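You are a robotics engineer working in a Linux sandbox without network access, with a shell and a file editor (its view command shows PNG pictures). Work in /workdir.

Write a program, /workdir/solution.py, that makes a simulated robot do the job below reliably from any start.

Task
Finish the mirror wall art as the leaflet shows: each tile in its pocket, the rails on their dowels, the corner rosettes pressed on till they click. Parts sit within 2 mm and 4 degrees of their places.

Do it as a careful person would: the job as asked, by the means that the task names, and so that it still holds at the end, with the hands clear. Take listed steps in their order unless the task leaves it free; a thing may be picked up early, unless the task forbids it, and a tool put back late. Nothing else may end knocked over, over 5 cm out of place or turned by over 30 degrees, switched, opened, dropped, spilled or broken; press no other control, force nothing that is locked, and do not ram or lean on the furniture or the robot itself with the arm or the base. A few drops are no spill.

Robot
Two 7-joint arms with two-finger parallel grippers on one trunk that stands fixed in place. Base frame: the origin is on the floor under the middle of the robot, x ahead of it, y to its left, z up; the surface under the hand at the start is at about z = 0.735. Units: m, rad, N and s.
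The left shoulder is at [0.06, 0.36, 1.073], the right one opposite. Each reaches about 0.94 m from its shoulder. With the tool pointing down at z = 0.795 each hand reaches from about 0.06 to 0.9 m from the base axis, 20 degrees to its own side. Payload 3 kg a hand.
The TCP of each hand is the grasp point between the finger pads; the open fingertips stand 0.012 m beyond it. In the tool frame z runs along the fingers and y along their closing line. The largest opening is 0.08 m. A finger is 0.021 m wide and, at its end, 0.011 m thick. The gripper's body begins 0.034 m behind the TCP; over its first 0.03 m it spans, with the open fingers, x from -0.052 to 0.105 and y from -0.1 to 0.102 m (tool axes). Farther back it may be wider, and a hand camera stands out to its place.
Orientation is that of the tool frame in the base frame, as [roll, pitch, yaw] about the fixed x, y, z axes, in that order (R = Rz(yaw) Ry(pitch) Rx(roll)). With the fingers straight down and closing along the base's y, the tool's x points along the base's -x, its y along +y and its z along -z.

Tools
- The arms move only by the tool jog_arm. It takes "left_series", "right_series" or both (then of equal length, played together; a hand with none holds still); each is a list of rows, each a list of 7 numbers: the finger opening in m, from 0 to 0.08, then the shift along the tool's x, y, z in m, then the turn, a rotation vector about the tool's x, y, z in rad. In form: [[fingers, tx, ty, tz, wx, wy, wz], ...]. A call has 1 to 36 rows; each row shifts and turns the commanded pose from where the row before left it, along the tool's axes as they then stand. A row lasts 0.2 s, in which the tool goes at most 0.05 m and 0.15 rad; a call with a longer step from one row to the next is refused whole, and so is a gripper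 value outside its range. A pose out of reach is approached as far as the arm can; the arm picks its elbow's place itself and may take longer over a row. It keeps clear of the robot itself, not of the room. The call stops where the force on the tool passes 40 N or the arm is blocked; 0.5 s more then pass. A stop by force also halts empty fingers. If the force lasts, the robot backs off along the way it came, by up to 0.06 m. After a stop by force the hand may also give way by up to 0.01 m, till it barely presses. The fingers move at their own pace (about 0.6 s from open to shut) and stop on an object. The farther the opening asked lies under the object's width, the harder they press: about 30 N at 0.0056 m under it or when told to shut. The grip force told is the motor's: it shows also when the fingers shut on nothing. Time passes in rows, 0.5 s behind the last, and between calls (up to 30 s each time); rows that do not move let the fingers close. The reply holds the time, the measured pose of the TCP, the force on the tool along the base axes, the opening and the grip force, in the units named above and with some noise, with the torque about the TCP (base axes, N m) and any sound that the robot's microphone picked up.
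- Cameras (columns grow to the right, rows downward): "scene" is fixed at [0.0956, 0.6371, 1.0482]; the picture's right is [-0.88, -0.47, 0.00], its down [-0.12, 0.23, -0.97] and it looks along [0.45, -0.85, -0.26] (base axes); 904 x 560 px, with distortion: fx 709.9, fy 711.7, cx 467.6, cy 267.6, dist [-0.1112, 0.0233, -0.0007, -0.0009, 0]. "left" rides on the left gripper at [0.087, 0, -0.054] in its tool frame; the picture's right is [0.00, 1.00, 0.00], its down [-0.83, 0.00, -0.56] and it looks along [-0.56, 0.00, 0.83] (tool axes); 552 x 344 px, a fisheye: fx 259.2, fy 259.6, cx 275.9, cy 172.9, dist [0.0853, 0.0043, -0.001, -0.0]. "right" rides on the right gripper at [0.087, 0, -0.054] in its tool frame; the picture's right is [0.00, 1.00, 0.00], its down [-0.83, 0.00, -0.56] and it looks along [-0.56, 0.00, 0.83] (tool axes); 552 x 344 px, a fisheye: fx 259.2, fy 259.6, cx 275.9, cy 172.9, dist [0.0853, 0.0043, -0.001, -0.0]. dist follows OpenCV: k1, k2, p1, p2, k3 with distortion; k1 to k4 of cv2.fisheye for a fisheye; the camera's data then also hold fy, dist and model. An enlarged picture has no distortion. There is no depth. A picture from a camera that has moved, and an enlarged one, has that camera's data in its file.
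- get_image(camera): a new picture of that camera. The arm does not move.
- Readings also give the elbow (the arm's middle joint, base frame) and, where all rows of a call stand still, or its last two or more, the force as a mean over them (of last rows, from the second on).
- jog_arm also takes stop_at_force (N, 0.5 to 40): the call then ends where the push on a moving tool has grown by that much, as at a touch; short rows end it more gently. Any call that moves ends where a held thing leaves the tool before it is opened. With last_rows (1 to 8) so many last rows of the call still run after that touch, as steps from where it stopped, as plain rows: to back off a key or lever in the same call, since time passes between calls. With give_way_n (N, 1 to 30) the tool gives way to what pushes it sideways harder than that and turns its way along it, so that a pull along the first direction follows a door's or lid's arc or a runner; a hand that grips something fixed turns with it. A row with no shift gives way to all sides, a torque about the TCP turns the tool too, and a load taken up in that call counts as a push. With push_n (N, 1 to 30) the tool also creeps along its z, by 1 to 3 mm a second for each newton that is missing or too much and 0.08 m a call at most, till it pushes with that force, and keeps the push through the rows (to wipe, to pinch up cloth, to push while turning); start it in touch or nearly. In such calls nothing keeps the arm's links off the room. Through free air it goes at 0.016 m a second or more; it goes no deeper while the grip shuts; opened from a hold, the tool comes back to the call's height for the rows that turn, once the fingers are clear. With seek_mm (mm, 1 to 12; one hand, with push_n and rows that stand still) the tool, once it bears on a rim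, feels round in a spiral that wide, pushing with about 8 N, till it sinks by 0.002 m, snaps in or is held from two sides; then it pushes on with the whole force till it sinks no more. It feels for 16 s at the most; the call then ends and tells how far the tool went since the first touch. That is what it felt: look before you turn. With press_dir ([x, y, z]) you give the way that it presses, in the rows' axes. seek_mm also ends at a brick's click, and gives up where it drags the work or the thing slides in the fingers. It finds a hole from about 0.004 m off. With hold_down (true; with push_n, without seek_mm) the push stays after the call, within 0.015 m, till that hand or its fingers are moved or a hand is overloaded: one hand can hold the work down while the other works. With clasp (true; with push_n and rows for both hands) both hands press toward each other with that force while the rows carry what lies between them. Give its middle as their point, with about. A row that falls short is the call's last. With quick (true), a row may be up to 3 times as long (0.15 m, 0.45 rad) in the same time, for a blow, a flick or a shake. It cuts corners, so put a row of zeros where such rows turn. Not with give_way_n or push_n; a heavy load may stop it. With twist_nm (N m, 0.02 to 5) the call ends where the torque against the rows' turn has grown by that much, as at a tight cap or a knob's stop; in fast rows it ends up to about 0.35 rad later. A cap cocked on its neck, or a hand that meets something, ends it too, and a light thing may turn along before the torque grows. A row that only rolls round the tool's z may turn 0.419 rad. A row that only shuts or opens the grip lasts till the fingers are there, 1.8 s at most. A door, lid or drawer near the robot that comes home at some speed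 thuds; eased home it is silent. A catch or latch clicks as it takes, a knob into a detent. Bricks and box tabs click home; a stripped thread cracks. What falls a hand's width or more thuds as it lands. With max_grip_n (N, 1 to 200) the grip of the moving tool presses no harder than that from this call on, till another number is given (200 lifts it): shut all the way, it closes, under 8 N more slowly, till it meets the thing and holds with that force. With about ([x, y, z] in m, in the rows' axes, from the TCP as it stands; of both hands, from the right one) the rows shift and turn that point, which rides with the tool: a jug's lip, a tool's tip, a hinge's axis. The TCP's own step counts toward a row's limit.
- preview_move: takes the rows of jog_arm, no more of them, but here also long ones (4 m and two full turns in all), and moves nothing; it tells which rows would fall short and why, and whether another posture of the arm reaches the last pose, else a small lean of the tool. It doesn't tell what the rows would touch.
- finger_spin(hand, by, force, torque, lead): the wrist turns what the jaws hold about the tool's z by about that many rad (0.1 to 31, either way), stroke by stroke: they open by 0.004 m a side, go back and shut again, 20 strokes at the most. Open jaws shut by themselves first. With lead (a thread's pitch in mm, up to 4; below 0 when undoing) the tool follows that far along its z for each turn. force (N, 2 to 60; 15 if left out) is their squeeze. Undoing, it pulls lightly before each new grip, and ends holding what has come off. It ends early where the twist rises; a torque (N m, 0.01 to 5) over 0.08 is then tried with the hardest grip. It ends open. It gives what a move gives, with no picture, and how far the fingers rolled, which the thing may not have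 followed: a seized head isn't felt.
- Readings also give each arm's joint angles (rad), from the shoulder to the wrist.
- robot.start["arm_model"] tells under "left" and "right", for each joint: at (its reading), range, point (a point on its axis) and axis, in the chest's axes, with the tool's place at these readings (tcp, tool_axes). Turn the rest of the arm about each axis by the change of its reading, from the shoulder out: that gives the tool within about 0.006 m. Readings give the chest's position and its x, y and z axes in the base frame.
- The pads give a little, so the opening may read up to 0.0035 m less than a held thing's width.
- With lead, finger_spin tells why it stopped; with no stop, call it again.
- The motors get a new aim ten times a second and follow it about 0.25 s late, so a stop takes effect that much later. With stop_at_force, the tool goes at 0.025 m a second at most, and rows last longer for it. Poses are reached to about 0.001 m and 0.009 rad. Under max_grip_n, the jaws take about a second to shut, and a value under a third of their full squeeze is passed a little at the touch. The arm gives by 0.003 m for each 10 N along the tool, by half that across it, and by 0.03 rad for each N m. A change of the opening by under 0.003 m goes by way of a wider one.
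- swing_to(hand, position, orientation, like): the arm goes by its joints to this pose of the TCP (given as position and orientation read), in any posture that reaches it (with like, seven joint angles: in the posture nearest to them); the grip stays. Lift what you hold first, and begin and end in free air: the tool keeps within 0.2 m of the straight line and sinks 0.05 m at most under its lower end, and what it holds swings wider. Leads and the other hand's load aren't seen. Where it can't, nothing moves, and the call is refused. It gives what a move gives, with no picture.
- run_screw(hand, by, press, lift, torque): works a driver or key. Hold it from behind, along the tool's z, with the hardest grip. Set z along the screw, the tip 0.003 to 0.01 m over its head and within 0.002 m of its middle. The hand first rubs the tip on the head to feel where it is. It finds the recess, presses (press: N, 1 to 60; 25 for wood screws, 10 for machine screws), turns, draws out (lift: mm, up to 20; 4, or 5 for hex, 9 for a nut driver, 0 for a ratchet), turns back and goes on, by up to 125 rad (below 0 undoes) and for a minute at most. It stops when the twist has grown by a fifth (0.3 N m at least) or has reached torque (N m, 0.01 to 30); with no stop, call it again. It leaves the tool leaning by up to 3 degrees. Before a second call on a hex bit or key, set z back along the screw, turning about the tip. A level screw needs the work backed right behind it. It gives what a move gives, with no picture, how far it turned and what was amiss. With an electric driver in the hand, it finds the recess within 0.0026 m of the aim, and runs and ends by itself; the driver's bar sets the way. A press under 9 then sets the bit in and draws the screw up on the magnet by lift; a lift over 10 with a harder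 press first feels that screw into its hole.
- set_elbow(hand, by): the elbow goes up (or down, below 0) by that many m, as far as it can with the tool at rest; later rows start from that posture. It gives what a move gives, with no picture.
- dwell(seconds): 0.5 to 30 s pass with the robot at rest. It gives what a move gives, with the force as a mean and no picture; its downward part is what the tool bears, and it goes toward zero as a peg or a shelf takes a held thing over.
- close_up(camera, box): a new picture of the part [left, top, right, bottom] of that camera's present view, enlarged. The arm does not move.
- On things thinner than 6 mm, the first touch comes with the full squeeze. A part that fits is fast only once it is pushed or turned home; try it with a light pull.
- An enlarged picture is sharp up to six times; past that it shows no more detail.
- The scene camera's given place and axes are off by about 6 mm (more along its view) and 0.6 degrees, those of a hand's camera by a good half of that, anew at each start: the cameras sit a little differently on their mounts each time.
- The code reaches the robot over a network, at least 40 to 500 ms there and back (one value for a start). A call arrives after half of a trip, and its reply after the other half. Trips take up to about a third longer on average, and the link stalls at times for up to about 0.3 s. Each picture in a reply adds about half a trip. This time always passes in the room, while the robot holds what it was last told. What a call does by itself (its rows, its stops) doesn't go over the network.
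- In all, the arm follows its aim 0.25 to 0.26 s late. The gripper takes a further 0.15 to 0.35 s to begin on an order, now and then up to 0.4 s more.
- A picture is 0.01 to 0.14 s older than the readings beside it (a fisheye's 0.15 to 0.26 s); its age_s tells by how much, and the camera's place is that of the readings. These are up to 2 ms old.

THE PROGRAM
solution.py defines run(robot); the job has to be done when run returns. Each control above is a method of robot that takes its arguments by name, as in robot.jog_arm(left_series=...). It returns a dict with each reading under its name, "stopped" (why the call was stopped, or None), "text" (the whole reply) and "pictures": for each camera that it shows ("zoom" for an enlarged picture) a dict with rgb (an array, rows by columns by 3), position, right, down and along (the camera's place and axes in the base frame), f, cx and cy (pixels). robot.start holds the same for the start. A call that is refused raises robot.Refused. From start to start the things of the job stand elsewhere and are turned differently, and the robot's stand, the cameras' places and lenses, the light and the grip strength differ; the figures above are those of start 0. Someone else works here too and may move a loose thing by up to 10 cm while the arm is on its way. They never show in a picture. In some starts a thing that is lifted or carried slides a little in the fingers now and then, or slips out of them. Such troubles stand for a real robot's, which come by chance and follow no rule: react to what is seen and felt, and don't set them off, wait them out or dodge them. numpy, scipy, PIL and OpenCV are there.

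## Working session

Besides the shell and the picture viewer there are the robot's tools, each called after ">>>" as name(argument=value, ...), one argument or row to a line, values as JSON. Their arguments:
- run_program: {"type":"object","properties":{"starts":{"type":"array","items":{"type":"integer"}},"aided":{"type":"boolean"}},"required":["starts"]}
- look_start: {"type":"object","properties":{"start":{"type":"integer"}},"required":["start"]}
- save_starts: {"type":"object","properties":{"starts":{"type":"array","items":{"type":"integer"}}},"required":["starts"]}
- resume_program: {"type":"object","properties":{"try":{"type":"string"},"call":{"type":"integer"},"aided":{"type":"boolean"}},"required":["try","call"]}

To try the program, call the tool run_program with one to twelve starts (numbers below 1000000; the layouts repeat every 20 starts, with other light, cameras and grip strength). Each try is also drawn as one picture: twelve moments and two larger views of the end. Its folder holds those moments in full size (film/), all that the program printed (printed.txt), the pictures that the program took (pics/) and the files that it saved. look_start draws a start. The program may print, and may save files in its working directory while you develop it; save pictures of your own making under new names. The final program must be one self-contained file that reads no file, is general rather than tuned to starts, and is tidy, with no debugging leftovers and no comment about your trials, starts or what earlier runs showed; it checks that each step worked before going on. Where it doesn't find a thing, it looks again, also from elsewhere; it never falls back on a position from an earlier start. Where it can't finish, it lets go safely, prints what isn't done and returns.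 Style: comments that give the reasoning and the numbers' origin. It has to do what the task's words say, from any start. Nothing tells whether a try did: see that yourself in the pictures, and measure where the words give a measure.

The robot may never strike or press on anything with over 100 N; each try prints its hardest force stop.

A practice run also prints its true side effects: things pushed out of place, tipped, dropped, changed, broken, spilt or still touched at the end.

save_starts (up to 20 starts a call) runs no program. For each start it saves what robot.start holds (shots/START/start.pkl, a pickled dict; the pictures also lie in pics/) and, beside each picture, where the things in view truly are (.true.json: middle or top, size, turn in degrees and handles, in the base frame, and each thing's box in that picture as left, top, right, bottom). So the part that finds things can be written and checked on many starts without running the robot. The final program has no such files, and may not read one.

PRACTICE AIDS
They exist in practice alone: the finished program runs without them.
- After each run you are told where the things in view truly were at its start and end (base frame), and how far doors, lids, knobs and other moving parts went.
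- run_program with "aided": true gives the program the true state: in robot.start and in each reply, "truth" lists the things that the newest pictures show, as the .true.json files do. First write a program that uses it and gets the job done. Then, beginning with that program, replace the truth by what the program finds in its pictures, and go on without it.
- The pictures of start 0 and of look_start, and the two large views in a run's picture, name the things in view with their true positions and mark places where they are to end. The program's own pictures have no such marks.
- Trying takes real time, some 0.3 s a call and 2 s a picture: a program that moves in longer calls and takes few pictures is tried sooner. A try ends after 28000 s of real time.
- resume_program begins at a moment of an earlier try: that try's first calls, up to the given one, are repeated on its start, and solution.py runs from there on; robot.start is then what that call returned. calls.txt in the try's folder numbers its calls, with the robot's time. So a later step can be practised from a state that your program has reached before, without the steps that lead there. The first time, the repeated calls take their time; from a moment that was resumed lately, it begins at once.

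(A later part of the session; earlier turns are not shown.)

```bash
cd /workdir; cat src/g_job.py
```

```text
# ---------------------------------------------------------------- the job

AMPLE = 0.025                                      # room for the links that covers the errors of the arm's model
ROOMY = 0.016                                      # more room than a twisted or a folded arm counts as having
PANEL_FOUND = 0.58                                 # the panel matches by 0.65 to 0.95, a wrong pose by 0.55 at most


def around(pose, half_x, half_y, z=0.0):
    """The corners of a patch to take a picture of."""
    return carry(pose, ring(rectangle(half_x, half_y), z))


class Job(Bench):
    """Each part is set by the hand that does it more easily; the other is parked meanwhile."""

    def __init__(self, robot):
        super().__init__([Arm(robot, "right"), Arm(robot, "left")])
        self.working, self.surveys, self.overviews = self.arms[1], 0, []
        self.worked_at = []                        # only near these places can a part have fallen over
        self.open_seat = None                      # a seat that has been worked on but not yet been checked

    # ---- getting about

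    def in_turn(self):
        return sorted(self.arms, key=lambda arm: arm is not self.working)

    def turn_to(self, arm):
        if arm is not self.working:
            self.park(self.working)
            self.working = arm

    def park(self, arm):
        """On its own side, and higher than the other arm's wrist comes."""
        place = (0.42, -0.4 * arm.mirror, 1.3)
        self.travel(arm, hand_pose(place, 0))
        if np.linalg.norm(arm.position - place) > 0.1:
            raise Trouble(f"the {arm.side} arm does not get out of the way")

    def prepare(self, arm, goal, onward=(), need=0.0):
        """Gets the empty arm into a posture that leads to a goal and onward with the leeway needed, if there is one.

        The arm lets its elbow drift as it moves, and the wall may be only 0.23 m beside the shoulder.
        """
        way, stage, posture = self.route(arm, arm.pose, goal), arm.stage(goal), None
        leeway = self.leeway(arm, [*way, *onward]) if way else -1.0
        way = leeway < (AMPLE if onward else need) and self.route(arm, stage, goal)
        if way:
            postures = arm.postures(stage)
            leeways = self.leeway(arm, [stage, *way, *onward], postures).clip(None, 2 * AMPLE)
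            if leeways.max() > (leeway + 3 * MM if leeway > need else need):
                leeway, posture = leeways.max(), postures[leeways.argmax()]
        if leeway > need:
            self.turn_to(arm)
        if posture is not None:
            self.follow(arm, arm.stage(arm.pose))
            arm.swing(stage, posture)
        return leeway > need

    def follow(self, arm, goal, rest=2):
        """Goes the route to a goal. If a link would come too near to something, the elbow is raised when the hand is up."""
        way = self.route(arm, arm.pose, goal, arm.load, arm.held)
        if not way:
            raise Trouble(f"the {arm.side} hand finds no way")
        if self.leeway(arm, way) < -5 * MM:
            arm.move(way[0])
            arm.raise_elbow()
        arm.move(*way, rest=rest)

    def travel(self, arm, goal, rest=2):
        self.turn_to(arm)
        if self.room is None:                      # nothing is known yet, but the hands start high above it all
            return arm.move(goal, rest=rest)
        if not arm.load and not self.prepare(arm, goal):
            raise Trouble(f"the {arm.side} arm finds no way")
        self.worked_at += [goal[:3, 3]] * int(goal[2, 3] < CRUISE + 0.01)
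        self.follow(arm, goal, rest)

    def can_do(self, arm, goal, onward, need):
        """Makes the arm ready to go to a goal and onward, if it can do that and also get away again."""
        back = onward is not None and self.retreat(arm, [goal, *onward][-1])
        return bool(back and self.prepare(arm, goal, onward + back, need) and
                    arm.can_follow(self.route(arm, arm.pose, goal) + onward + back[:1]))

    def look_at(self, pose, radius, skip, yaw=None):
        """A picture of the patch round a pose, if a hand gets there; with skip, from another place than before."""
        for need, arm in itertools.product((ROOMY, 0.0), self.in_turn()):
            poses = list(itertools.islice(self.vantages(arm, pose[:3, 3], radius, yaw), skip + 4))
            for vantage in poses[skip:] + poses[:skip]:
                if self.can_do(arm, vantage, [], need):
                    arm.grip = OPEN
                    self.travel(arm, vantage, rest=3)
                    return arm.look(carry(pose, ring(circle(radius, 8), 0.01)))
        return None

    def look_at_panel(self, pose, radius, skip, yaw):
        view = self.look_at(pose, radius, skip, yaw)
        if view is None:
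            raise Trouble("there is no place to look at the panel from")
        return view

    # ---- finding things

    def survey(self):
        """Looks over the whole table from six places, a little others each time, and finds all that is on it."""
        arm, views = self.arms[0], []
        arm.grip, off = OPEN, 0.015 * (heading(0.8 + 2.4 * self.surveys) - heading(0.8))      # never farther out
        self.surveys += 1
        for x, pitch, ys in ((0.52, 0.1, (-0.41, -0.16, 0.14)), (0.38, 0.38, (0.14, -0.16, -0.41))):
            for y in ys:
                pose = hand_pose((0, 0, 0), 0, toward(np.pi, pitch))
                self.travel(arm, shifted(pose, off + (x, y, 1.16) - carry(pose, MOUNT[:3, 3])), rest=3)
                views.append(arm.look())
        self.room = Room(views)
        known, self.panel = self.panel, self.room.panel_guess()
        self.room.find_leaflets(self.panel)
        self.find_panel([self.panel, self.panel @ flat(0, 0, np.pi, 0)] + ([] if known is None else [known]))
        if arm.mount is MOUNT:
            self.calibrate(arm)
            for view in views:
                view.mount = arm.mount
            self.room = Room(views)
        self.room.find_leaflets(self.panel)
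        if self.arms[1].mount is MOUNT:
            self.calibrate(self.arms[1])
        if self.open_seat:
            self.check()
        self.overviews, self.things = views, []
        self.things = self.unexplained()

    def unexplained(self):
        return find_things(self.overviews, self.room, panel_with(self.filled), self.panel, self.wanted(), self.things)

    def dropped(self):
        return [shape for shape in self.wanted() if any(shape in arm.dropped for arm in self.arms)]

    def wanted(self):
        return list(dict.fromkeys(seat.shape for seat in self.empty()))

    def find_panel(self, guesses):
        """Its outline is the same when turned by a half; only the pockets tell which way round it lies."""
        for skip in range(3):
            view = self.look_at_panel(self.panel, 0.17, skip, 0.0)
            spread = sliding(0.01, 0.05, 0.01, 0.02) if view.mount is MOUNT else sliding(0.01, 0.05)
            pose, match = max((fit_pose(view, panel_with(self.filled), guess, spread, sliding(0.015, 0.04, 1.6 * spread[2]))
                               for guess in guesses), key=lambda fit: fit[1])
            if match > PANEL_FOUND:
                self.panel = flat(*pose[:2, 3], yaw_of(pose))
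                return
        raise Trouble("the panel is not found")

    def calibrate(self, arm):
        """Finds how the camera really sits on a hand, from four views of the panel at several yaws and pitches.

        The first arm's views also fix the panel's pose; the second then needs less variety.
        """
        target, sightings, known = self.panel[:3, 3] + UP * 0.02, [], arm is not self.arms[0]
        for by, pitch, distance in ((1.2, 0.1, 0.26), (-0.3, 0.1, 0.22), (0, 0.55, 0.3), (-1.5, 0.45, 0.26),
                                    (-0.7, 0.0, 0.3), (0.6, 0.0, 0.3), (0, 0.25, 0.26), (0, -0.15, 0.28)):
            vantage = camera_pose(target, distance, arm.bearing(target) + by * arm.mirror, pitch)
            if len(sightings) < 4 and arm.strain(vantage) < 0.5 and self.can_do(arm, vantage, [], 0.0):
                self.travel(arm, vantage, rest=4)
                view = arm.look(around(self.panel, 0.135, 0.1, 0.02))
                pose, match = fit_pose(view, PANEL, self.panel, sliding(0.01, 0.05, 0.01, 0.02), sliding(0.015, 0.03, 0.016))
                sightings += [(view, pose)] * (match > PANEL_FOUND)
        mount, panel, error = calibrate(sightings, self.panel, known)
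        if len(sightings) < 3 - known or error > 1.0:              # good views agree within 0.45 pixels
            raise Trouble(f"the {arm.side} camera's views of the panel do not agree")
        arm.mount, self.panel = mount, panel

    def track_panel(self, view, covers=()):
        """The panel is light and slides under a part that is led in, so each picture of it corrects its pose.

        Shadows beside the tiles can mimic a shift of 3 mm, so a large one has to fit clearly better.
        """
        model, covers = panel_with(self.filled), view.fingers() + list(covers)
        pose, match = fit_pose(view, model, self.panel, sliding(0.5 * MM, 0.003), (), covers)
        slid, better = fit_pose(view, model, self.panel, sliding(2 * MM, 0.01), sliding(4 * MM, 0.015), covers)
        if better > match + 0.08:
            pose, match = slid, better
        # From so near, few of its edges are in sight, and those in shadow.
        # Each survey that has found it in place adds trust.
        if match < PANEL_FOUND - 0.12 - 0.015 * min(self.setbacks, 12):
            raise Trouble("the panel has moved")
        self.panel = pose

    def inspect(self, thing):
        """Settles by a close look what a thing is and where it stands."""
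        shapes = [shape for shape in self.wanted() if (shape.kind == "rail") == thing.is_rail]
        shapes = [thing.sort] if thing.doubt > 0.01 else shapes    # a wide search also meets other parts
        near = any(apart(place, thing.spot) < 0.15 for place in self.worked_at)
        shapes += [fallen for shape in shapes if near or shape in self.dropped() for fallen in shape.fallen]
        spot = thing.pose[:3, 3] if thing.match > GOOD else np.array([*thing.spot[:2], TABLE])
        view = self.look_at(frame(spot), (0.14 if thing.is_rail else 0.06) + thing.doubt / 2, thing.looks)
        if view is None:
            guesses = []
        elif thing.is_rail:                        # a rail beside it would fit just as well
            beside = [other.solid for other in self.things
                      if other.match > GOOD + 0.1 and other.solid.gap(thing.solid) > 2 * MM]
            view.heeded[covered_by(view, beside, 3)] = 0
            guesses = identify(view, shapes, spot, 0.028 + thing.doubt, yaw_of(thing.pose), 0.12 + 6 * thing.doubt)
        else:
            guesses = identify(view, shapes, spot, 0.014 + thing.doubt)
        thing.looks += 1
        if guesses and guesses[0][0] > GOOD:
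            lump = thing.match <= GOOD and thing.solid
            thing.guesses, (thing.match, thing.shape, pose) = guesses, guesses[0]
            thing.stands_at(pose)
            if lump and thing.is_rail:             # two rails that touch have looked like one thing
                self.things += [other for other in self.unexplained() if other.solid.gap(lump) < 0]
            thing.settled = len(guesses) < 2 or thing.match > guesses[1][0] + 0.05 or thing.looks > 2
        elif thing.looks > 1 and thing.match > GOOD + 0.1:
            raise Trouble(f"the {thing.shape.name} has been moved")
        elif thing.looks > 1:
            thing.guesses, thing.shape, thing.settled = [], None, True

    def candidates(self, seats):
        """The things that belong in these seats, one by one. Rails lie in a row toward the wall and go from its open end."""
        needed, given = [seat.shape for seat in seats], []
        rails = needed[0].kind == "rail"

        def promise(thing):
            if thing.settled or thing.is_rail != rails:
                return thing.match * (thing.sort in needed)
            # Glare may have hidden a thing's shape, but nothing that lies among our parts is left out.
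            guesses = [match - 2 * (thing.match - match) for match, shape, _ in thing.guesses if shape.upright in needed]
            return max([match for match in guesses if match > GOOD - 0.1] + [0.01 / apart(thing.spot, self.panel[:3, 3])])

        def rank(thing):
            return min(promise(thing), GOOD) + 0.01 * (thing.spot[1] if rails else promise(thing))

        while needed and (left := [thing for thing in self.things if thing not in given and promise(thing)]):
            thing = max(left, key=rank)
            if thing.settled:
                given.append(thing)
                needed.remove(thing.sort)
                yield thing
            else:
                self.inspect(thing)

    # ---- handling

    def rehearse(self, thing, ways, need):
        """The first of the best few ways that its arm can really follow; that arm is made ready for it."""
        for arm, (_, grip, opening, goal, seat) in itertools.islice(ways, 16):
            pick = thing.pose @ grip
            if self.can_do(arm, pick, self.route(arm, pick, goal @ grip, thing, inverse(grip)), need):
                return arm, grip, opening, goal, seat
        return None

    def take(self, arm, thing, grip, opening):
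        shape, arm.grip = thing.shape, opening
        self.travel(arm, shifted(thing.pose @ grip, UP * HOVER), rest=3)
        view = arm.look(around(thing.pose, min(shape.radius, 0.07) + 0.015, 0.045, 0.01))
        # From here a rail's ends are out of sight, so the close look's value along it stands.
        free = np.array([shape.kind != "rail", 1, thing.aloft, 0, 0, bool(shape.period) / shape.radius])
        pose, match = fit_pose(view, shape, thing.pose, 2 * MM * free + sliding(0, 0, 0, 0.03 * thing.aloft), 4 * MM * free)
        if match < GOOD - 0.1:                     # in the hand's shadow a black tile matches by 0.5, an empty place by 0.3
            raise Trouble(f"the {shape.name} has been moved")
        thing.stands_at(pose)
        arm.move(shifted(pose @ grip, UP * (HOVER - 8 * MM)))
        arm.settle(shifted(pose @ grip, UP * (HOVER - 8 * MM)))
        self.grasp(arm, thing, pose, grip)

    def grasp(self, arm, thing, pose, grip):
        """From right before it, takes hold of a thing that is at a pose."""
        name, width = thing.shape.name, np.ptp(thing.shape.corners @ grip[:3, 1])
        if arm.jog(arm.rows([pose @ grip], 3 * MM), stop_at_force=6):
            arm.mishaps.append(pose @ grip)
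            raise Trouble(f"something is in the way of the fingers at the {name}")
        arm.settle(pose @ grip)
        arm.fingers(0)
        # The pads give about 1.5 mm. A part that leans on the panel may be caught across its corners.
        if abs(arm.opening - width + 1.5 * MM) > (10 if thing.aloft else 2.5) * MM:
            raise Trouble(f"the fingers have missed the {name}")
< truncated lines 277-320 >
            self.press_along(arm, thing, shift)
        else:
            raise Trouble(f"the fingers have missed the {thing.shape.name}")
        arm.move(shifted(arm.pose, UP * (tool[2, 3] + 0.02 - arm.position[2])), step=5 * MM)

    def press_along(self, arm, thing, shift):
        """Drags a thing with fingers that press on its top, where they may slide by any part of the stroke.

        Off a tile's front edge they could flip it. So a tile goes 10 mm at a time, and only while a
        picture shows that it still reaches 8 mm ahead of them; they begin 4 mm behind its middle.
        """
        shape, pose, start, length = thing.shape, thing.pose, arm.pose, np.linalg.norm(shift)
        count = round(length / 0.01) if shape.kind == "tile" else 1
        ahead = carry(pose, UP * shape.height / 2) + shift / length * 4 * MM - arm.position
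        # The arm's steps make the push waver by 3 N, so it takes about 10 N to keep a steady hold.
        press = dict(push_n=10, press_dir=(-start[2, :3]).tolist(), hold_down=True)
        arm.jog(arm.rows([start] * 4), **press)
        for share in np.arange(1, count + 1) / count:
            arm.jog(arm.rows([shifted(start, share * shift + UP * (arm.position[2] - start[2, 3]))], length / 25), **press)
            pose = shifted(pose, shift / count / 2)
            if shape.kind == "tile":
                pose, match = fit_pose(arm.look(), shape, pose, sliding(4 * MM, 0.1), sliding(9 * MM, 0.15))
                if match < GOOD - 0.1 or shape.hull.at(pose).heights(arm.position + ahead).max() > 0:
                    break
        thing.moved_to(pose, max(0.01, length / count / 2))

    def pull(self, thing, need):
        for arm in self.in_turn():
            for tool, opening, shift in itertools.islice(self.drags(arm, thing), 40):
                if self.can_do(arm, tool, [shifted(tool, shift)], need):
                    self.drag(arm, thing, tool, opening, shift)
                    return True
        return False

    def ferry(self, thing, need, righting=False):
        """Carries a thing to another place on the table, and rights it on the way if asked."""
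        for arm in self.in_turn():
            ways = self.onto_table(arm, thing, self.picks(arm, thing, thing.pose, not righting)[:4], righting)
            way = self.rehearse(thing, zip(itertools.repeat(arm), ways), need)
            if way:
                self.take(arm, thing, *way[1:3])
                self.set_down(arm, way[3])
                return True
        return False

    def pass_over(self, thing, need):
        """Turns a fallen rail by passing it from hand to hand."""
        for giver, taker in itertools.permutations(self.in_turn()):
            for way, (_, grip, opening, goal, _) in self.passes(giver, taker, thing):
                if self.rehearse(thing, [(giver, way)], need):
                    self.take(giver, thing, *way[1:3])
                    self.travel(giver, way[3] @ inverse(giver.held))
                    self.take_over(giver, taker, grip, opening, goal)
                    self.set_down(taker, goal)
                    return True
        return False

    def take_over(self, giver, taker, grip, opening, goal):
        """The second hand takes what the first holds out. However that goes, the hand that is left empty clears off."""
        thing, pose, back = giver.load, giver.pose @ giver.held, frame((0, 0, -0.04))
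        self.working, taker.grip, tool = taker, opening, pose @ grip
        try:
            onward = self.route(taker, tool, goal @ grip, thing, inverse(grip))
            if not (onward and self.prepare(taker, tool @ back, onward) and taker.can_follow([tool @ back, tool])):
                raise Trouble(f"the {taker.side} hand does not reach the other")
            self.travel(taker, tool @ back)
            self.grasp(taker, thing, pose, grip)
            thing.stands_at(goal)                  # this hand could not lay it back where it came from
        finally:
            empty, full = (giver, taker) if taker.load else (taker, giver)
            self.working, empty.load = empty, None
            empty.fingers(opening + 5 * MM)
            empty.move(empty.pose @ back, step=0.02)
            self.turn_to(full)

    def tip_up(self, thing, need):
        """Turns a fallen rosette with one hand. One that stands on its gem may be tipped any way."""
        for _ in range(1 if thing.shape.period else 8):
            if self.ferry(thing, need, True):
                return True
            thing.stands_at(thing.pose @ flat(0, 0, 0 if thing.shape.period else np.pi / 4, 0))
        return False

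    def bring_near(self, thing, need):
        """Stands up, carries or drags a thing that can't go straight to its seat; returns whether it could."""
        stood = thing.fallen and (self.pass_over if thing.is_rail else self.tip_up)(thing, need)
        return stood or self.ferry(thing, need) or self.pull(thing, need)

    def seek_on_panel(self, sort):
        """The thing of this sort that lies on the panel, if any. Each likely place of a wide view gets a close look."""
        find = functools.partial(find_aloft, sort=sort, room=self.room, panel=self.panel, seats=self.filled)
        others = [thing.solid for thing in self.things
                  if thing.match > GOOD + 0.15 or clearance([thing.solid], self.built(), 0.015) >= 0.015]
        skip, passed = (self.surveys + 1) % 3, []
        wide = self.look_at_panel(frame(self.panel[:3, 3]), 0.18 + sort.radius / 2, skip, None)
        while len(passed) < 3 and (rough := find(wide, others + passed, self.panel, 0.2, np.pi)):
            pose = rough[0][2]
            guesses = find(self.look_at_panel(frame(pose[:3, 3]), sort.radius + 0.04, skip, None), others, pose, 0.025, 0.2)
            if guesses and guesses[0][0] > 0.59:   # from near, a part matches by 0.63 to 0.82, a streak by 0.55 at most
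                return Thing(guesses)
            passed.append(Thing(rough).solid)
        return None

    def clear_panel(self, sort):
        """If the table is short of a part that has slipped, it may be on the panel, where the survey is blind.
        From there it is carried back to the table."""
        seats = [seat for seat in self.empty() if seat.shape is sort]
        on_table = sum(clearance([thing.solid], self.built(), 0) > -3 * MM for thing in self.candidates(seats))
        thing = on_table < len(seats) and self.seek_on_panel(sort)
        if thing:
            self.things = [other for other in self.things if other.solid.gap(thing.solid) > 0] + [thing]
            if not (self.ferry(thing, ROOMY) or self.ferry(thing, 0.0)):
                raise Trouble(f"a {sort.name} lies on the panel, out of reach")

    def insert(self, arm, seat, goal):
        """Leads the held part into its seat and lets go. Its bevel takes up 2 mm; where that is not
        enough, the touch gives its true height, and a new picture then gives its place."""
        shape, rests = seat.shape, RESTS[seat.shape.kind]
        place, arm.clicked = inverse(self.panel) @ goal, False
        self.travel(arm, shifted(goal @ inverse(arm.held), UP * (CRUISE - 0.01 - goal[2, 3])), rest=3)
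        view = self.look_in_hand(arm)
        self.track_panel(view, [shape.hull.at(view.tool @ arm.held)])
        self.open_seat = seat
        # The last tries are beside the seat, in mm; a long part's place is least sure along its length.
        beside = [(2, 0), (-2, 0), (0, 1.5), (0, -1.5), (4, 0), (-4, 0), (6.5, 0), (-6.5, 0)]
        for x, y in [(0, 0)] * 3 + list(beside if shape.period else circle(1.3, 8)):
            goal = self.panel @ place
            above = goal @ flat(x * MM, y * MM, 0, rests[-1] + 2.5 * MM) @ inverse(arm.held)
            if not arm.jog(arm.rows([above], 5 * MM), stop_at_force=6):
                arm.settle(above)
            elif arm.position[2] > above[2, 3] + 5 * MM:
                raise Trouble(f"something lies on the seat of the {shape.name}")
            if self.push_home(arm, seat, goal):
                return
            # It has come to rest above its seat, sunk in by about half its bevel.
            pose = arm.pose @ arm.held
            error = min(goal[2, 3] + np.array(rests) - 0.8 * MM - pose[2, 3], key=abs)
            arm.held = inverse(arm.pose) @ shifted(pose, UP * error)
            arm.move(shifted(arm.pose, UP * 8 * MM), step=4 * MM, rest=3)
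            view = self.look_in_hand(arm, touched=True)
            self.track_panel(view, [shape.hull.at(view.tool @ arm.held)])
        raise Trouble(f"the {shape.name} does not go in")

    def push_home(self, arm, seat, goal):
        """Lowers the held part with a light hand; returns whether it went in."""
        entry = RESTS[seat.shape.kind][0]

        def left():
            return (arm.pose @ arm.held)[2, 3] - goal[2, 3]

        # A bevel that leads the part aside may stop the first, lightest push.
        for force in (4, 7):
            if left() > 1.2 * MM:
                arm.lower(left() + (0.5 * MM if seat.shape.kind != "rosette" else 0), force)
        if seat.shape.kind == "tile" and 1.8 * MM < left() < 0.7 * entry:         # it is past the rim, but rubs
            arm.lower(left() + 2 * MM, 12)
        if seat.shape.kind == "rosette":           # a firmer push leads it onto the stud; it clicks 1 mm above its seat
            for force, below in ((14, entry), (20, entry / 2), (30, entry / 2)):
                if left() < below and not arm.clicked:
                    arm.lower(left() + force * 0.3 * MM, force)
            return arm.clicked or left() < 2 * MM
        return left() < 0.45 * entry

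    def sits(self, view, seat):
        """Whether the picture shows the part in its seat. One that rides high looks shifted by nearly as much."""
        shape, pose = seat.shape, self.panel @ seat.pose
        covers = view.fingers() + [solid.at(self.panel) for solid in panel_with(set(self.filled) - {seat}).solids]
        swing = bool(shape.period) / shape.radius
        fit, match = fit_pose(view, shape, pose, sliding(2 * MM, 2 * MM * swing), sliding(4 * MM, 3 * MM * swing), covers)
        off = np.linalg.norm(carry(fit, shape.corners) - carry(pose, shape.corners), axis=1).max()
        return match > GOOD and off < 1.7 * MM

    def check(self, felt=False, clicked=False):
        """Looks at the seat last worked on; returns whether its part is in it.

        Unless a tile was felt to go in, the look is from its long side, where riding high shows best.
        """
        seat, shape = self.open_seat, self.open_seat.shape
        for skip in range(3):
            pose = self.panel @ seat.pose
            across = shape.kind == "rail" or (shape.kind == "tile" and not felt)
            yaw = wrap(2 * yaw_of(pose) + np.pi) / 2 if across else yaw_and_lean(self.working.pose)[0]
            view = self.look_at_panel(pose, max(0.09, shape.radius + 0.02), skip, yaw)
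            self.track_panel(view, [shape.hull.at(pose)])
            if clicked or self.sits(view, seat):
                self.filled.append(seat)
                break
        self.open_seat = None
        return seat in self.filled

    def mount_next(self):
        """Puts one more part of the leaflet's present step in place, or else brings one nearer.

        A cramped arm is used only if moving the part does not help.
        """
        empty, awkward = self.empty(), []
        for thing in self.candidates([seat for seat in empty if seat.step == empty[0].step]):
            if self.mount(thing, ROOMY if thing.moves < 2 else 0.0):
                return
            awkward.append(thing)
        for act, need in ((self.bring_near, ROOMY), (self.mount, 0.0), (self.bring_near, 0.0)):
            if any(act(thing, need) for thing in awkward):
                return
        raise Trouble(f"no part for step {empty[0].step} is " + ("within reach" if awkward else "found"))

    def mount(self, thing, need):
        """Takes a thing straight to its seat; returns whether an arm has a way for that."""
        ways = [(arm, way) for arm in self.arms for way in self.onto_seats(arm, thing, thing.pose)[:8]]
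        way = self.rehearse(thing, sorted(ways, key=lambda item: item[1][0] + 0.4 * (item[0] is not self.working)), need)
        if not way:
            return False
        arm, grip, opening, goal, seat = way
        self.take(arm, thing, grip, opening)
        self.insert(arm, seat, goal)
        left_at, clicked = arm.pose, arm.clicked
        self.let_go(arm)
        self.things.remove(thing)
        if self.check(True, clicked):
            return True
        # It rides high, or it is not the part it seemed to be: it is taken out just as it was left.
        arm.grip = thing.shape.width + 6 * MM
        self.travel(arm, shifted(left_at, UP * HOVER))
        arm.settle(shifted(left_at, UP * HOVER))
        self.grasp(arm, thing, left_at @ inverse(grip), grip)
        raise Trouble(f"the {seat.shape.name} is not in its seat")

    def free_hands(self):
        """Stands what a hand holds back where it came from, and takes the hand up."""
        arm = next((arm for arm in self.arms if arm.load), self.working)
        if arm.load:
            try:
                self.set_down(arm, arm.load.pose)
            except Trouble:
                if arm.load:                       # there is no way back, so it is put down where the hand is
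                    arm.lower(arm.position[2] - TABLE, 4, 3 * MM)
                    self.let_go(arm)
        if arm.position[2] < CRUISE + 0.03:
            arm.grip = max(arm.grip, arm.opening + 5.5 * MM) if arm.opening > 5 * MM else arm.grip
            arm.fingers(arm.grip)
            arm.move(shifted(arm.pose, UP * 0.05), step=0.01)

    def work(self):
        """Follows the leaflet step by step. After any trouble the table is surveyed anew."""
        known = False
        while self.empty() and self.setbacks < 24:
            try:
                if not known:
                    self.free_hands()
                    self.survey()
                    for sort in self.dropped():
                        self.clear_panel(sort)
                    known = True
                else:
                    done = len(self.filled)
                    self.mount_next()
                    self.setbacks = 0 if len(self.filled) > done else self.setbacks + 1
            except Trouble as trouble:
                print(f"Looking again: {trouble}.")
                known, self.setbacks = False, self.setbacks + 2


def run(robot):
    job = Job(robot)
    try:
        job.work()
    except robot.Refused as refusal:
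        print("The robot refused a call:", refusal)
    try:
        job.free_hands()
        job.park(job.working)
    except (Trouble, robot.Refused) as trouble:
        print("While clearing the hands:", trouble)
    missing = [seat.shape.name for seat in job.empty()]
    print("Not done: " + ", ".join(missing) if missing else "The wall art is finished.")
```

```bash
cd /workdir; sed -n 275,322p src/g_job.py; grep -n "slipped\|does not go\|Looking" runs/055_start135/log.txt | cut -c1-200; ls runs/055_start135 | grep -v '^v\|^state' 
```

```text
        if abs(arm.opening - width + 1.5 * MM) > (10 if thing.aloft else 2.5) * MM:
            raise Trouble(f"the fingers have missed the {name}")
        # The fingers centre the part between them and square it; along them it stays where it stood.
        arm.load, arm.held, arm.span = thing, inverse(grip), arm.opening
        arm.held[[0, 2], 3] = (inverse(arm.pose) @ pose)[[0, 2], 3]

    def look_in_hand(self, arm, touched=False):
        """A picture past the held part; corrects the part's pose if it has slid between the pads.

        One picture tells a slide along the fingers poorly from a slide across them, so the height
        is freed only if the part has clearly moved, and stays as it is if a touch has given it.
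        """
        shape, view = arm.load.shape, arm.look()
        square = flat(0, 0, 0 if shape.period else yaw_and_lean(inverse(arm.held))[0], 0)      # x along the pads
        pose, along = view.tool @ arm.held @ square, shape.kind != "rail"                      # its ends are hardly in sight
        fit, match = fit_pose(view, shape, pose, [2 * MM * along, 0.2 * MM, 0, 0, 0, 0.003], [3 * MM * along, 0, 0, 0, 0, 0])
        if touched or apart(fit[:3, 3], pose[:3, 3]) > 0.8 * MM or match < 0.7:
            free = np.array([along, 0, not touched, 0, 15, 0])
            slid, better = fit_pose(view, shape, pose, 3 * MM * free + [0, 0.2 * MM, 0.5 * MM, 0, 0, 0.003], 8 * MM * free)
            fit = slid if better > match + 0.03 else fit
        arm.held = inverse(view.tool) @ fit @ inverse(square)
        return view

    def let_go(self, arm):
        """Opens by 2 mm a side, which is what the next row of tiles leaves, and rises."""
        arm.load = None
        arm.fingers(arm.opening + 5.5 * MM)
        arm.move(shifted(arm.pose, UP * HOVER), step=0.015, rest=1)

    def set_down(self, arm, goal):
        """Stands the held thing on the table."""
        self.travel(arm, shifted(goal @ inverse(arm.held), UP * 0.02))
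        arm.lower(0.026, 4, 3 * MM)
        arm.load.moved_to(goal, 5 * MM)
        self.let_go(arm)

    def drag(self, arm, thing, tool, opening, shift):
        arm.grip = opening
        self.travel(arm, shifted(tool, UP * 0.015))
        arm.settle(shifted(tool, UP * 0.015))
        if opening:
            arm.lower(0.015, 3)
            arm.jog(arm.rows([shifted(arm.pose, shift)], 4 * MM), stop_at_force=12)
            arm.move(shifted(arm.pose, -0.05 * shift), step=4 * MM, rest=1)       # off the rail, not to lift its edge
            thing.moved_to(shifted(thing.pose, 0.9 * shift), 0.1 * np.linalg.norm(shift))
        elif arm.lower(0.02, 2) and abs(arm.position[2] - tool[2, 3]) < 4 * MM:
            self.press_along(arm, thing, shift)
        else:
197:585s c278 TROUBLE the gold tile 58 x 24 has slipped out of the hand
294:748s c374 TROUBLE the gold tile 58 x 24 does not go in
408:1184s c561 TROUBLE the short rail has slipped out of the hand
calls.txt
film
film.png
joints.txt
log.txt
pics
printed.txt
solution.py
start.pkl
survey1.pkl
survey10.pkl
survey11.pkl
survey12.pkl
survey13.pkl
survey2.pkl
survey3.pkl
survey4.pkl
survey5.pkl
survey6.pkl
survey7.pkl
survey8.pkl
survey9.pkl
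```

```bash
cd /workdir; sed -n 180,330p runs/055_start135/log.txt | cut -c1-220
```

```text
543s c256     fit v53 panel 0.799 [-0.0, 0.3, -0.0, 0.0, 0.0, 0.1]
543s c256     fit v53 panel 0.798 [-0.1, 0.3, -0.0, 0.0, 0.0, 0.1]
551s c260     lower 8.9 4 -> False 8.5 [0.1, -1.1, 0.4]
551s c260   push True [-0.4, 0.4, -0.1, -0.2, -0.2, -0.2]
557s c265     fit v54 panel 0.745 [-0.2, 0.0, 0.0, -0.0, 0.0, -0.1]
557s c265     fit v54 panel 0.746 [-0.2, 0.0, 0.0, -0.0, 0.0, -0.1]
557s c265     fit v54 black tile 55 x 24 0.712 [0.1, 0.4, 0.0, 0.0, 0.0, -0.5]
557s c265   check ['seat7'] True
557s c265 state 9
562s c268  inspect v55 <gold tile 58 x 24 0.64 [0.523, 0.1]> True [522.9, 99.9, 735.1, -117.0] [[0.19, 'rosette']]
569s c270    swing [-0.4, -0.3, 0.6, 2.5, 0.3, 0.9, -0.2] -> [-0.1, -0.3, 0.4, 2.5, 0.1, 0.9, -0.4] off 0.017
569s c271 take right <gold tile 58 x 24 0.64 [0.523, 0.1]> [0.0, 0.0, 18.8, -0.0] 0.036
574s c273     fit v56 gold tile 58 x 24 0.758 [0.1, -0.2, -0.0, 0.0, -0.0, 0.2]
581s c277   grasped right 0.022 [0.8, 0.9, -0.6] [0.3, 0.4, 0.0]
581s c277   held [-0.0, 0.0, 18.6] lean 0.008 0.022 40.5
581s c277 insert right seat9 [382.3, -284.9, 751.0, -78.8]
585s c278    STOP stopped in row 14 (right hand): the held thing left the tool; the commanded pose is now the measured one [477.1, -24.7, 814.6, -104.3] 0.0
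585s c278 TROUBLE the gold tile 58 x 24 has slipped out of the hand
588s c280 survey
620s c295     fit v63 panel 0.805 [-0.9, 0.5, 0.0, 0.0, -0.0, -0.8]
620s c295     fit v63 panel 0.74 [0.9, -0.5, 0.0, -0.0, 0.0, -0.8]
620s c295     fit v63 panel 0.804 [-0.0, -0.3, 0.0, 0.0, -0.0, -0.0]
620s c295  room 0.261 -0.638 4 [410.3, -206.3, 735.0, -90.8] <long rail 0.94 [0.443, -0.427]> <long rail 0.74 [0.434, -0.472]> <gold tile 58 x 24 0.63 [0.408, 0.044]> <rosette 0.76 [0.58, -0.373]> <rosette 0.70 [0.496, 0
620s c295 clear_panel gold tile 58 x 24
633s c298  inspect v64 <gold tile 58 x 24 0.55 [0.406, 0.04]> True [406.3, 40.4, 734.8, -112.8] [[0.23, 'rosette with its stem propped up']]
633s c298 state 9
633s c299 take right <gold tile 58 x 24 0.55 [0.406, 0.04]> [0.0, 0.0, 18.8, -0.0] 0.036
638s c301     fit v65 gold tile 58 x 24 0.443 [0.9, 0.3, -0.0, -0.0, -0.0, 0.5]
649s c308   grasped right 0.023 [0.1, 0.8, -0.4] [0.1, 0.8, 0.3]
649s c308   held [0.2, 0.0, 19.1] lean 0.005 0.023 41.2
649s c308 insert right seat9 [382.0, -284.9, 751.0, -78.8]
656s c310     fit v66 gold tile 58 x 24 0.449 [-1.5, -0.1, 0.0, 0.0, 0.0, 0.0]
656s c310     fit v66 gold tile 58 x 24 0.475 [-0.6, -0.1, 0.9, -0.0, 0.2, -0.0]
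656s c310     fit v66 panel 0.746 [0.2, 0.1, -0.0, 0.0, 0.0, 0.1]
656s c310     fit v66 panel 0.745 [0.2, 0.1, -0.0, 0.0, 0.0, 0.1]
661s c313     lower 8.4 4 -> True 3.1 [0.0, -0.6, -0.7]
663s c314     lower 5.3 7 -> True 0.0 [-0.9, -0.2, 1.8]
663s c314   push False [-0.6, -0.3, 4.8, -0.0, 0.1, 0.1]
665s c316     fit v67 gold tile 58 x 24 0.4 [-0.2, -0.2, 0.0, 0.0, 0.0, 0.0]
665s c316     fit v67 gold tile 58 x 24 0.423 [-5.2, 0.0, 0.1, 0.0, -1.9, -0.1]
665s c316     fit v67 panel 0.608 [0.1, 0.4, -0.0, 0.0, 0.0, 0.0]
665s c316     fit v67 panel 0.609 [0.1, 0.4, -0.0, 0.0, 0.0, 0.0]
670s c320     lower 8.8 4 -> True 3.7 [0.5, -0.2, -1.0]
672s c321     lower 5.1 7 -> True -0.1 [-0.4, -0.8, 0.4]
672s c321   push False [-0.4, -0.6, 4.7, -0.3, -0.1, -0.0]
674s c323     fit v68 gold tile 58 x 24 0.435 [-1.6, -0.1, -0.0, 0.0, -0.0, 0.0]
674s c323     fit v68 gold tile 58 x 24 0.442 [-2.3, -0.1, 0.2, 0.0, 3.7, 0.0]
674s c323     fit v68 panel 0.683 [0.1, -0.2, -0.0, 0.0, 0.0, -0.0]
674s c323     fit v68 panel 0.682 [0.1, -0.2, -0.0, 0.0, 0.0, -0.0]
679s c326     lower 8.4 4 -> True 3.5 [-0.3, 0.1, 1.4]
680s c327     lower 4.9 7 -> True 0.0 [-0.7, 0.7, 0.2]
680s c327   push False [-0.0, 0.6, 4.4, 0.3, 0.1, -0.1]
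682s c329     fit v69 gold tile 58 x 24 0.437 [0.3, -0.1, -0.0, 0.0, -0.0, -0.0]
682s c329     fit v69 gold tile 58 x 24 0.42 [-1.6, 0.0, 0.0, -0.0, 2.6, 0.0]
682s c329     fit v69 panel 0.685 [-0.1, -0.1, -0.0, 0.0, 0.0, 0.0]
682s c329     fit v69 panel 0.687 [-0.1, -0.2, -0.0, 0.0, 0.0, 0.0]
690s c334     lower 8.7 4 -> True 3.5 [0.0, -1.1, 0.4]
691s c335     lower 5.2 7 -> True 0.0 [-0.6, -0.1, 0.8]
691s c335   push False [2.0, 0.5, 4.7, -0.1, -0.1, -0.1]
693s c337     fit v70 gold tile 58 x 24 0.456 [-0.1, 0.0, 0.0, -0.0, -0.0, -0.0]
693s c337     fit v70 gold tile 58 x 24 0.467 [-1.9, 0.1, 0.1, -0.0, 2.6, 0.0]
693s c337     fit v70 panel 0.664 [-0.1, 0.1, -0.0, 0.0, 0.0, 0.0]
693s c337     fit v70 panel 0.664 [-0.1, 0.1, -0.0, 0.0, 0.0, 0.0]
697s c339     lower 8.2 4 -> True 3.3 [-0.1, -0.1, -0.3]
698s c340     lower 4.9 7 -> True 0.0 [-0.6, 0.0, 0.2]
698s c340   push False [-1.2, -0.1, 4.4, 0.1, 0.5, -0.1]
700s c342     fit v71 gold tile 58 x 24 0.446 [0.1, 0.0, 0.0, -0.0, 0.0, -0.0]
700s c342     fit v71 gold tile 58 x 24 0.5 [-1.9, 0.1, 0.1, -0.0, 1.2, 0.1]
700s c342     fit v71 panel 0.683 [-0.1, -0.1, -0.0, 0.0, 0.0, -0.0]
700s c342     fit v71 panel 0.682 [-0.1, -0.1, -0.0, 0.0, 0.0, -0.0]
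704s c344     lower 7.9 4 -> True 2.1 [0.0, -0.7, 0.9]
705s c345     lower 5.8 7 -> True 0.1 [-0.3, -0.7, 0.5]
705s c345   push False [0.2, 1.4, 5.2, 0.1, -0.3, 0.0]
707s c347     fit v72 gold tile 58 x 24 0.448 [0.6, -0.0, -0.0, -0.0, 0.0, -0.0]
707s c347     fit v72 gold tile 58 x 24 0.46 [-0.5, -0.1, -0.0, -0.0, 1.8, -0.0]
707s c347     fit v72 panel 0.681 [0.2, -0.1, -0.0, 0.0, 0.0, 0.0]
707s c347     fit v72 panel 0.681 [0.2, -0.2, -0.0, 0.0, 0.0, 0.0]
711s c349     lower 8.9 4 -> True 4.8 [0.0, 0.8, 0.3]
713s c350     lower 4.1 7 -> True 0.0 [-0.4, 0.0, 1.6]
714s c351     lower 5.6 12 -> True 0.1 [-0.7, -0.1, 1.1]
714s c351   push False [0.7, -1.3, 3.5, -0.2, 0.1, 0.0]
716s c353     fit v73 gold tile 58 x 24 0.425 [-0.1, 0.2, -0.0, -0.0, -0.0, 0.0]
716s c353     fit v73 gold tile 58 x 24 0.454 [2.5, 0.1, -0.3, -0.0, 0.1, 0.1]
716s c353     fit v73 panel 0.696 [-0.1, 0.0, -0.0, 0.0, 0.0, -0.0]
716s c353     fit v73 panel 0.696 [-0.1, 0.0, -0.0, 0.0, 0.0, -0.0]
720s c355     lower 8.5 4 -> True 3.0 [-0.1, 0.3, 0.0]
722s c356     lower 5.5 7 -> True 0.1 [-0.1, 0.3, 2.6]
722s c356   push False [4.6, -0.8, 4.9, -0.2, 0.1, 0.1]
724s c358     fit v74 gold tile 58 x 24 0.401 [-2.2, -0.1, 0.0, 0.0, 0.0, 0.0]
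724s c358     fit v74 gold tile 58 x 24 0.512 [4.0, 0.0, 0.2, -0.0, 2.2, -0.0]
724s c358     fit v74 panel 0.661 [0.1, 0.0, -0.0, 0.0, 0.0, 0.0]
724s c358     fit v74 panel 0.66 [0.1, 0.0, -0.0, 0.0, 0.0, 0.0]
728s c360     lower 9.2 4 -> True 2.2 [-0.3, 0.0, 0.4]
729s c361     lower 7.0 7 -> True 0.1 [-0.6, 0.0, 0.9]
729s c361   push False [-1.1, -0.4, 6.4, 0.1, 0.3, 0.2]
731s c363     fit v75 gold tile 58 x 24 0.465 [-2.9, -0.3, 0.0, 0.0, -0.0, -0.1]
731s c363     fit v75 gold tile 58 x 24 0.444 [-5.3, -0.0, 0.3, 0.0, -5.1, -0.1]
731s c363     fit v75 panel 0.703 [-0.1, 0.4, -0.0, 0.0, 0.0, -0.1]
731s c363     fit v75 panel 0.704 [-0.1, 0.4, -0.0, 0.0, 0.0, -0.1]
736s c365     lower 8.3 4 -> True 5.2 [0.0, 0.0, 0.6]
737s c366     lower 3.1 7 -> True 0.1 [0.3, 0.3, 0.0]
739s c367     lower 4.5 12 -> True 0.0 [0.0, -0.7, 1.1]
739s c367   push False [6.5, -0.2, 2.5, 0.2, 0.1, -0.3]
741s c369     fit v76 gold tile 58 x 24 0.481 [0.4, 0.1, -0.0, 0.0, 0.0, 0.2]
741s c369     fit v76 gold tile 58 x 24 0.531 [0.7, 0.1, -0.2, -0.0, -2.5, 0.0]
741s c369     fit v76 panel 0.666 [-0.2, -0.4, -0.0, 0.0, 0.0, 0.0]
741s c369     fit v76 panel 0.666 [-0.2, -0.5, -0.0, 0.0, 0.0, 0.1]
745s c371     lower 10.0 4 -> True 3.4 [-0.5, 0.6, 0.6]
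746s c372     lower 6.6 7 -> True 0.1 [0.2, -0.2, 1.9]
746s c372   push False [-1.7, -0.2, 6.0, 0.0, -0.8, -0.0]
748s c374     fit v77 gold tile 58 x 24 0.432 [-3.1, -0.0, 0.0, -0.0, 0.0, 0.0]
748s c374     fit v77 gold tile 58 x 24 0.456 [-1.8, -0.0, -0.1, 0.0, -0.2, 0.0]
748s c374     fit v77 panel 0.715 [0.0, 0.4, -0.0, 0.0, 0.0, 0.0]
748s c374     fit v77 panel 0.713 [0.0, 0.4, -0.0, 0.0, 0.0, -0.0]
748s c374 TROUBLE the gold tile 58 x 24 does not go in
748s c374 set_down right [406.2, 39.5, 734.8, -112.3]
758s c376     lower 26.0 4 -> True 20.9 [-0.5, -0.1, 0.8]
765s c380 survey
797s c395     fit v84 panel 0.798 [-1.1, 0.6, 0.0, 0.0, 0.0, -0.8]
797s c395     fit v84 panel 0.733 [1.1, -0.6, 0.0, -0.0, 0.0, -0.8]
797s c395     fit v84 panel 0.798 [-0.3, -0.4, 0.0, 0.0, 0.0, -0.1]
802s c398     fit v85 panel 0.721 [0.3, -0.2, -0.0, -0.0, 0.0, -0.0]
802s c398     fit v85 panel 0.709 [0.3, -0.3, -0.0, -0.0, 0.0, -0.0]
802s c398     fit v85 gold tile 58 x 24 0.59 [-4.3, -2.5, -0.0, 0.0, -0.0, -0.0]
807s c401     fit v86 panel 0.777 [-0.3, -0.2, -0.0, -0.0, -0.0, 0.1]
807s c401     fit v86 panel 0.778 [-0.3, -0.2, 0.0, -0.0, -0.0, 0.1]
807s c401     fit v86 gold tile 58 x 24 0.659 [-4.1, -0.9, -0.0, -0.0, 0.0, 0.2]
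813s c404     fit v87 panel 0.81 [0.2, 0.4, -0.0, -0.0, -0.0, -0.0]
813s c404     fit v87 panel 0.809 [0.2, 0.4, -0.0, -0.0, -0.0, -0.0]
813s c404     fit v87 gold tile 58 x 24 0.591 [-0.5, 0.3, 0.0, -0.0, -0.0, 0.2]
813s c404   check ['seat9'] True
813s c404  room 0.26 -0.638 4 [410.4, -206.3, 735.0, -90.8] <long rail 0.98 [0.443, -0.427]> <long rail 0.78 [0.434, -0.472]> <rosette 0.77 [0.58, -0.373]> <short rail 0.74 [0.441, -0.517]> <rosette 0.67 [0.495, 0.011]> 
813s c404 state 10
825s c407  inspect v88 <long rail 1.03 [0.443, -0.428]> True [442.9, -427.5, 734.9, 177.4] [[0.9, 'short rail']]
825s c408 take right <long rail 1.03 [0.443, -0.428]> [0.0, 0.0, 25.6, -0.0] 0.03
831s c410     fit v89 long rail 0.879 [0.0, -0.1, 0.0, -0.0, 0.0, 0.0]
838s c414   grasped right 0.017 [-0.3, 1.4, 0.5] [-0.3, -0.4, 0.1]
838s c414   held [0.2, 0.0, 25.9] lean 0.001 0.017 41.1
838s c414 insert right seat10 [506.4, -207.6, 744.0, -90.8]
844s c416     fit v90 long rail 0.76 [0.0, 0.2, 0.0, -0.0, -0.0, -0.2]
844s c416     fit v90 panel 0.777 [0.4, 0.8, -0.0, 0.0, -0.0, -0.0]
844s c416     fit v90 panel 0.777 [0.5, 0.8, -0.0, 0.0, -0.0, -0.0]
852s c420     lower 12.2 4 -> True 5.7 [-1.9, 0.2, 0.1]
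854s c421     lower 6.5 7 -> False 5.6 [-2.2, 0.1, 0.8]
854s c421   push True [0.6, 0.1, 0.4, -0.3, -0.3, -0.2]
863s c426     fit v91 panel 0.781 [-0.1, -0.4, -0.0, -0.0, 0.0, -0.0]
863s c426     fit v91 panel 0.779 [-0.1, -0.5, -0.0, -0.0, 0.0, -0.0]
863s c426     fit v91 long rail 0.787 [0.0, -0.0, 0.0, 0.0, -0.0, 0.1]
863s c426   check ['seat10'] True
863s c426 state 11
867s c429  inspect v92 <long rail 0.93 [0.434, -0.472]> True [433.7, -471.9, 734.8, -179.4] [[0.8, 'short rail']]
```

```bash
cd /workdir; cat src/b_kit.py; cat dev/an64.py | head -60
```

```text
# ---------------------------------------------------------------- the kit
# All measures of the kit, in mm, are taken from calibrated close-ups of its parts. The panel's
# frame has its origin under the panel's middle, x along its length and z up, as the leaflet draws it.

BASE, FACE = (148.5, 108.5, 9), (125, 85, 21.4)    # half length, half width, height of the rim
LEDGE, POCKET_FLOOR = 9, 16                        # the heights at which rails and rosettes, and tiles, sit
PLAY = 0.6                                         # on each side of a tile
ROW_TURN = np.radians(12)
# Leaflet step, colour, the row's offset and width, then the pocket's middle along the row,
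# its length at half width, and the slant of its two ends in degrees.
TILES = [
    (2, "silver", 0, 30, -76.45, 40.6, 25, -25),
    (2, "gold", 0, 30, -26.06, 51.7, -25, 11),
    (2, "silver", 0, 30, 24.05, 39.6, 11, -31),
    (2, "black", 0, 30, 72.4, 48.65, -31, 18),
    (3, "gold", 42, 20, -73.05, 37.7, -27, 31),
    (3, "black", 42, 20, -34.05, 31.7, 31, -21.5),
    (3, "silver", 42, 20, 10.0, 47.65, -22, 35),
    (4, "black", -43, 24, -15.0, 45.8, -30, 18.5),
    (4, "silver", -43, 24, 28.6, 32.6, 18.5, 40),
    (4, "gold", -43, 24, 71.55, 44.8, 40, -22),
]
# Every part has a 1.5 mm bevel that leads it in, round its foot or its holes; from above it is never seen.
TILE_RINGS = [(0, 1.5), (0, 12.4), (1.6, 14)]      # inset and height
RAIL_RINGS = [(9, 1.6), (9, 19.2), (5.4, 22)]      # half width and height
LONG_RAIL, SHORT_RAIL, RAIL_SEAM = 243, 163, 9.5   # the lengths, and the height of a line round the sides
STUD = (136, 96)                                   # the rails' dowels stand on the lines between the studs
STUD_HEAD = (3, 20)                                # radius and height of its bright outline
ROSETTE_RINGS = [[(13.5, 1.7), (13.5, 23.2)],      # radius and height: stem, cap and gem
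                 [(18, 23.2), (18, 31.2), (16.5, 32.7)],
                 [(13.2, 34.1), (7.8, 38.2)]]
# How far above its seat a part can come to rest: on the pocket's rim, on the dowels, on the stud or the rails' ends.
RESTS = {"tile": [5.4 * MM], "rail": [9 * MM], "rosette": [13 * MM, 22 * MM]}


class Model:
    """A thing's shape: the edges that a picture can show, and the solids that it fills."""

    def __init__(self, edges, solids, faint=3.0):
        self.edges, self.solids = edges, solids
        self.faint = faint                         # the slope of colour, per pixel, that counts as half an edge


class Shape(Model):
    """One sort of part, with its origin under its middle and x along its length.

    It is made of layers, each the hull of some rings of points. Seams are lines on it that are no bends.
    """

    def __init__(self, kind, name, colour, layers, period, seams=()):
        layers = [[points * MM for points in rings] for rings in layers]
        solids = [Solid(np.vstack(rings)) for rings in layers]
        lines = [line for rings in layers for points in rings for line in sides(points)]
        if kind != "rosette":
            lines += [line for lower, upper in zip(layers[0], layers[0][1:]) for line in zip(lower, upper)]
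            lines = [line for line in lines if solids[0].bends_at(np.mean(line, 0))]
        super().__init__(chop(lines + [line * MM for line in seams], (3.5 if kind == "tile" else 5) * MM), solids)
        self.kind, self.name, self.colour = kind, name, colour
        self.period = period                       # the turn after which it looks the same, 0 if round
        self.corners = np.vstack([solid.corners for solid in solids])
        self.width, self.height = np.ptp(self.corners[:, 1]), self.corners[:, 2].max()
        self.radius = np.hypot(*self.corners[:, :2].T).max()
        self.hull = column(self.corners, 0, self.height)
        self.ends = Model(self.edges[np.ptp(self.edges[..., 0], axis=1) < 1e-6], solids)
        # A part that has fallen over counts as a shape of its own. fall is the upright part's pose in it,
        # and righting its own pose after the next turn toward standing.
        self.upright, self.fallen, self.fall, self.righting = self, [], np.eye(4), np.eye(4)

    def may_lie(self, how, rotation, share, period, layers, seams):
        """Adds the shape that the part has when it is turned over by a rotation vector. One turn undoes a share of that."""
        fall = laid(np.vstack(sum(layers, [])), rotation)
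        layers = [[carry(fall, points) for points in rings] for rings in layers]
        shape = Shape(self.kind, f"{self.name} {how}", self.colour, layers, period, carry(fall, seams))
        shape.upright, shape.fall = self, frame(fall[:3, 3] * MM, fall[:3, :3])
        shape.righting = laid(shape.corners, -share * np.array(rotation))
        self.fallen.append(shape)


class Seat:
    """A place on the panel, the shape that belongs there and the leaflet's step that puts it there."""

    def __init__(self, step, shape, pose):
        self.step, self.shape, self.pose = step, shape, pose


def build_kit():
    """The panel's model and its seats in the leaflet's order."""
    seats, lines = [], []
    for step, colour, offset, width, middle, length, left, right in TILES:
        half, slants = width / 2 + PLAY, np.tan(np.radians([left, right]))
        pocket = np.array([[-length / 2 - half * slants[0], -half], [length / 2 - half * slants[1], -half],
                           [length / 2 + half * slants[1], half], [-length / 2 + half * slants[0], half]])
        rings = [ring(inset(pocket, PLAY + by), z) for by, z in TILE_RINGS]
        tile = Shape("tile", f"{colour} tile {np.ptp(rings[0][:, 0]):.0f} x {width}", colour, [rings], 2 * np.pi)
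        pose = flat(0, 0, ROW_TURN, 0) @ flat(middle * MM, offset * MM, 0, POCKET_FLOOR * MM)
        seats.append(Seat(step, tile, pose))
        lines += sides(carry(pose, ring(pocket, FACE[2] - POCKET_FLOOR) * MM))
    for name, length, (x, y), yaw in (("long rail", LONG_RAIL, (0, STUD[1]), 0),
                                      ("short rail", SHORT_RAIL, (STUD[0], 0), np.pi / 2)):
        rail = Shape("rail", name, "gold", [[ring(rectangle(length / 2, half), z) for half, z in RAIL_RINGS]], np.pi)
        rings = [ring(rectangle(length / 2, half), z) for half, z in [(9, 0)] + RAIL_RINGS[1:]]
        for how, quarters in (("on its side", 1), ("on its other side", -1), ("upside down", 2)):
            rail.may_lie(how, (quarters * np.pi / 2, 0, 0), 1 / abs(quarters), 2 * np.pi, [rings],
                         sides(ring(rectangle(length / 2, 9), RAIL_SEAM)))
        seats += [Seat(5, rail, flat(side * x * MM, side * y * MM, yaw, LEDGE * MM)) for side in (1, -1)]
    layers = [[ring(circle(radius), z) for radius, z in rings] for rings in ROSETTE_RINGS]
    rosette = Shape("rosette", "rosette", "gold", layers, 0)
    # Lying, it rests on the rims of stem and cap, and shows their flanks as lines. It need only be turned past
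    # its balance: by its middle's height, it falls upright from 0.55 rad, and on its side from 2.1 rad.
    flanks = [(rings[0][point], rings[1][point]) for rings in layers[:2] for point in (6, 18)]
    rosette.may_lie("on its side", (0, 1.35, 0), 0.8, 2 * np.pi, layers, flanks)
    rosette.may_lie("with its stem propped up", (0, 1.7, 0), 0.2, 2 * np.pi, layers, flanks)
    rosette.may_lie("upside down", (0, np.pi, 0), 0.38, 0, layers, np.zeros((0, 2, 3)))
    seats += [Seat(6, rosette, flat(x * MM, y * MM, 0, LEDGE * MM)) for x, y in rectangle(*STUD)]
    slabs = [[ring(rectangle(x, y), z) * MM for z in (0, top)] for x, y, top in (BASE, FACE)]
    lines += sides(slabs[1][1]) + sides(slabs[0][1]) + sides(slabs[0][0])
    lines += [line for stud in rectangle(*STUD) for line in sides(ring(circle(STUD_HEAD[0], 12) + stud, STUD_HEAD[1]) * MM)]
    return Model(chop(lines, 7 * MM), [Solid(np.vstack(rings)) for rings in slabs], faint=7.0), seats


PANEL, SEATS = build_kit()


def panel_with(seats):
    """The model of the panel with the parts in these seats. Tiles have play, so their edges are left out."""
    edges = [carry(seat.pose, seat.shape.edges[::2]) for seat in seats if seat.shape.kind != "tile"]
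    return Model(np.vstack([PANEL.edges] + edges),
                 PANEL.solids + [solid.at(seat.pose) for seat in seats for solid in seat.shape.solids], PANEL.faint)

from lib import *
import re,glob,time
N={s.name:s for u in SHAPES for s in [u]+u.fallen}
def room_of(run):
    s=pickle.load(open(sorted(glob.glob(f'/workdir/runs/{run}/state*.pkl'))[0],'rb')); r=Room.__new__(Room); r.front,r.end=s['room']['front'],s['room']['end']; r.leaflets=[Solid(c) for c in s['leaflets']]; return r
if __name__=='__main__':
  ims=[]
  for run,n,true in (('050_start125',156,(655,-350)),('050_start125',142,(655,-350)),('050_start131',185,(430,-170)),('050_start131',205,(430,-170)),('050_start131',222,(430,-170)),('050_start131',242,(430,-170))):
    v,z=ld(f'/workdir/runs/{run}/v{n}.pkl'); room=room_of(run); seats=[SEATS[i] for i in z['filled']]
    g=find_aloft(v,[],flat(true[0]/1e3,true[1]/1e3),0.03,np.pi,N['rosette'],room,z['panel'],seats)
    print(run,n,[(round(float(m),2),s.name,six(p).round(0).tolist()) for m,s,p in g[:3]])
    im=draw(v,[(s,p) for m,s,p in g[:1]],2); c=(np.array(im.shape[1::-1])-2*v.project(np.array([true[0]/1e3,true[1]/1e3,0.765]))).astype(int)
    r=140 if n!=142 else 300
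    im=im[max(0,c[1]-r):c[1]+r,max(0,c[0]-r):c[0]+r]; ims.append(cv2.resize(im,(450,450)))
  cv2.imwrite('o.png',mont(ims,3))
```

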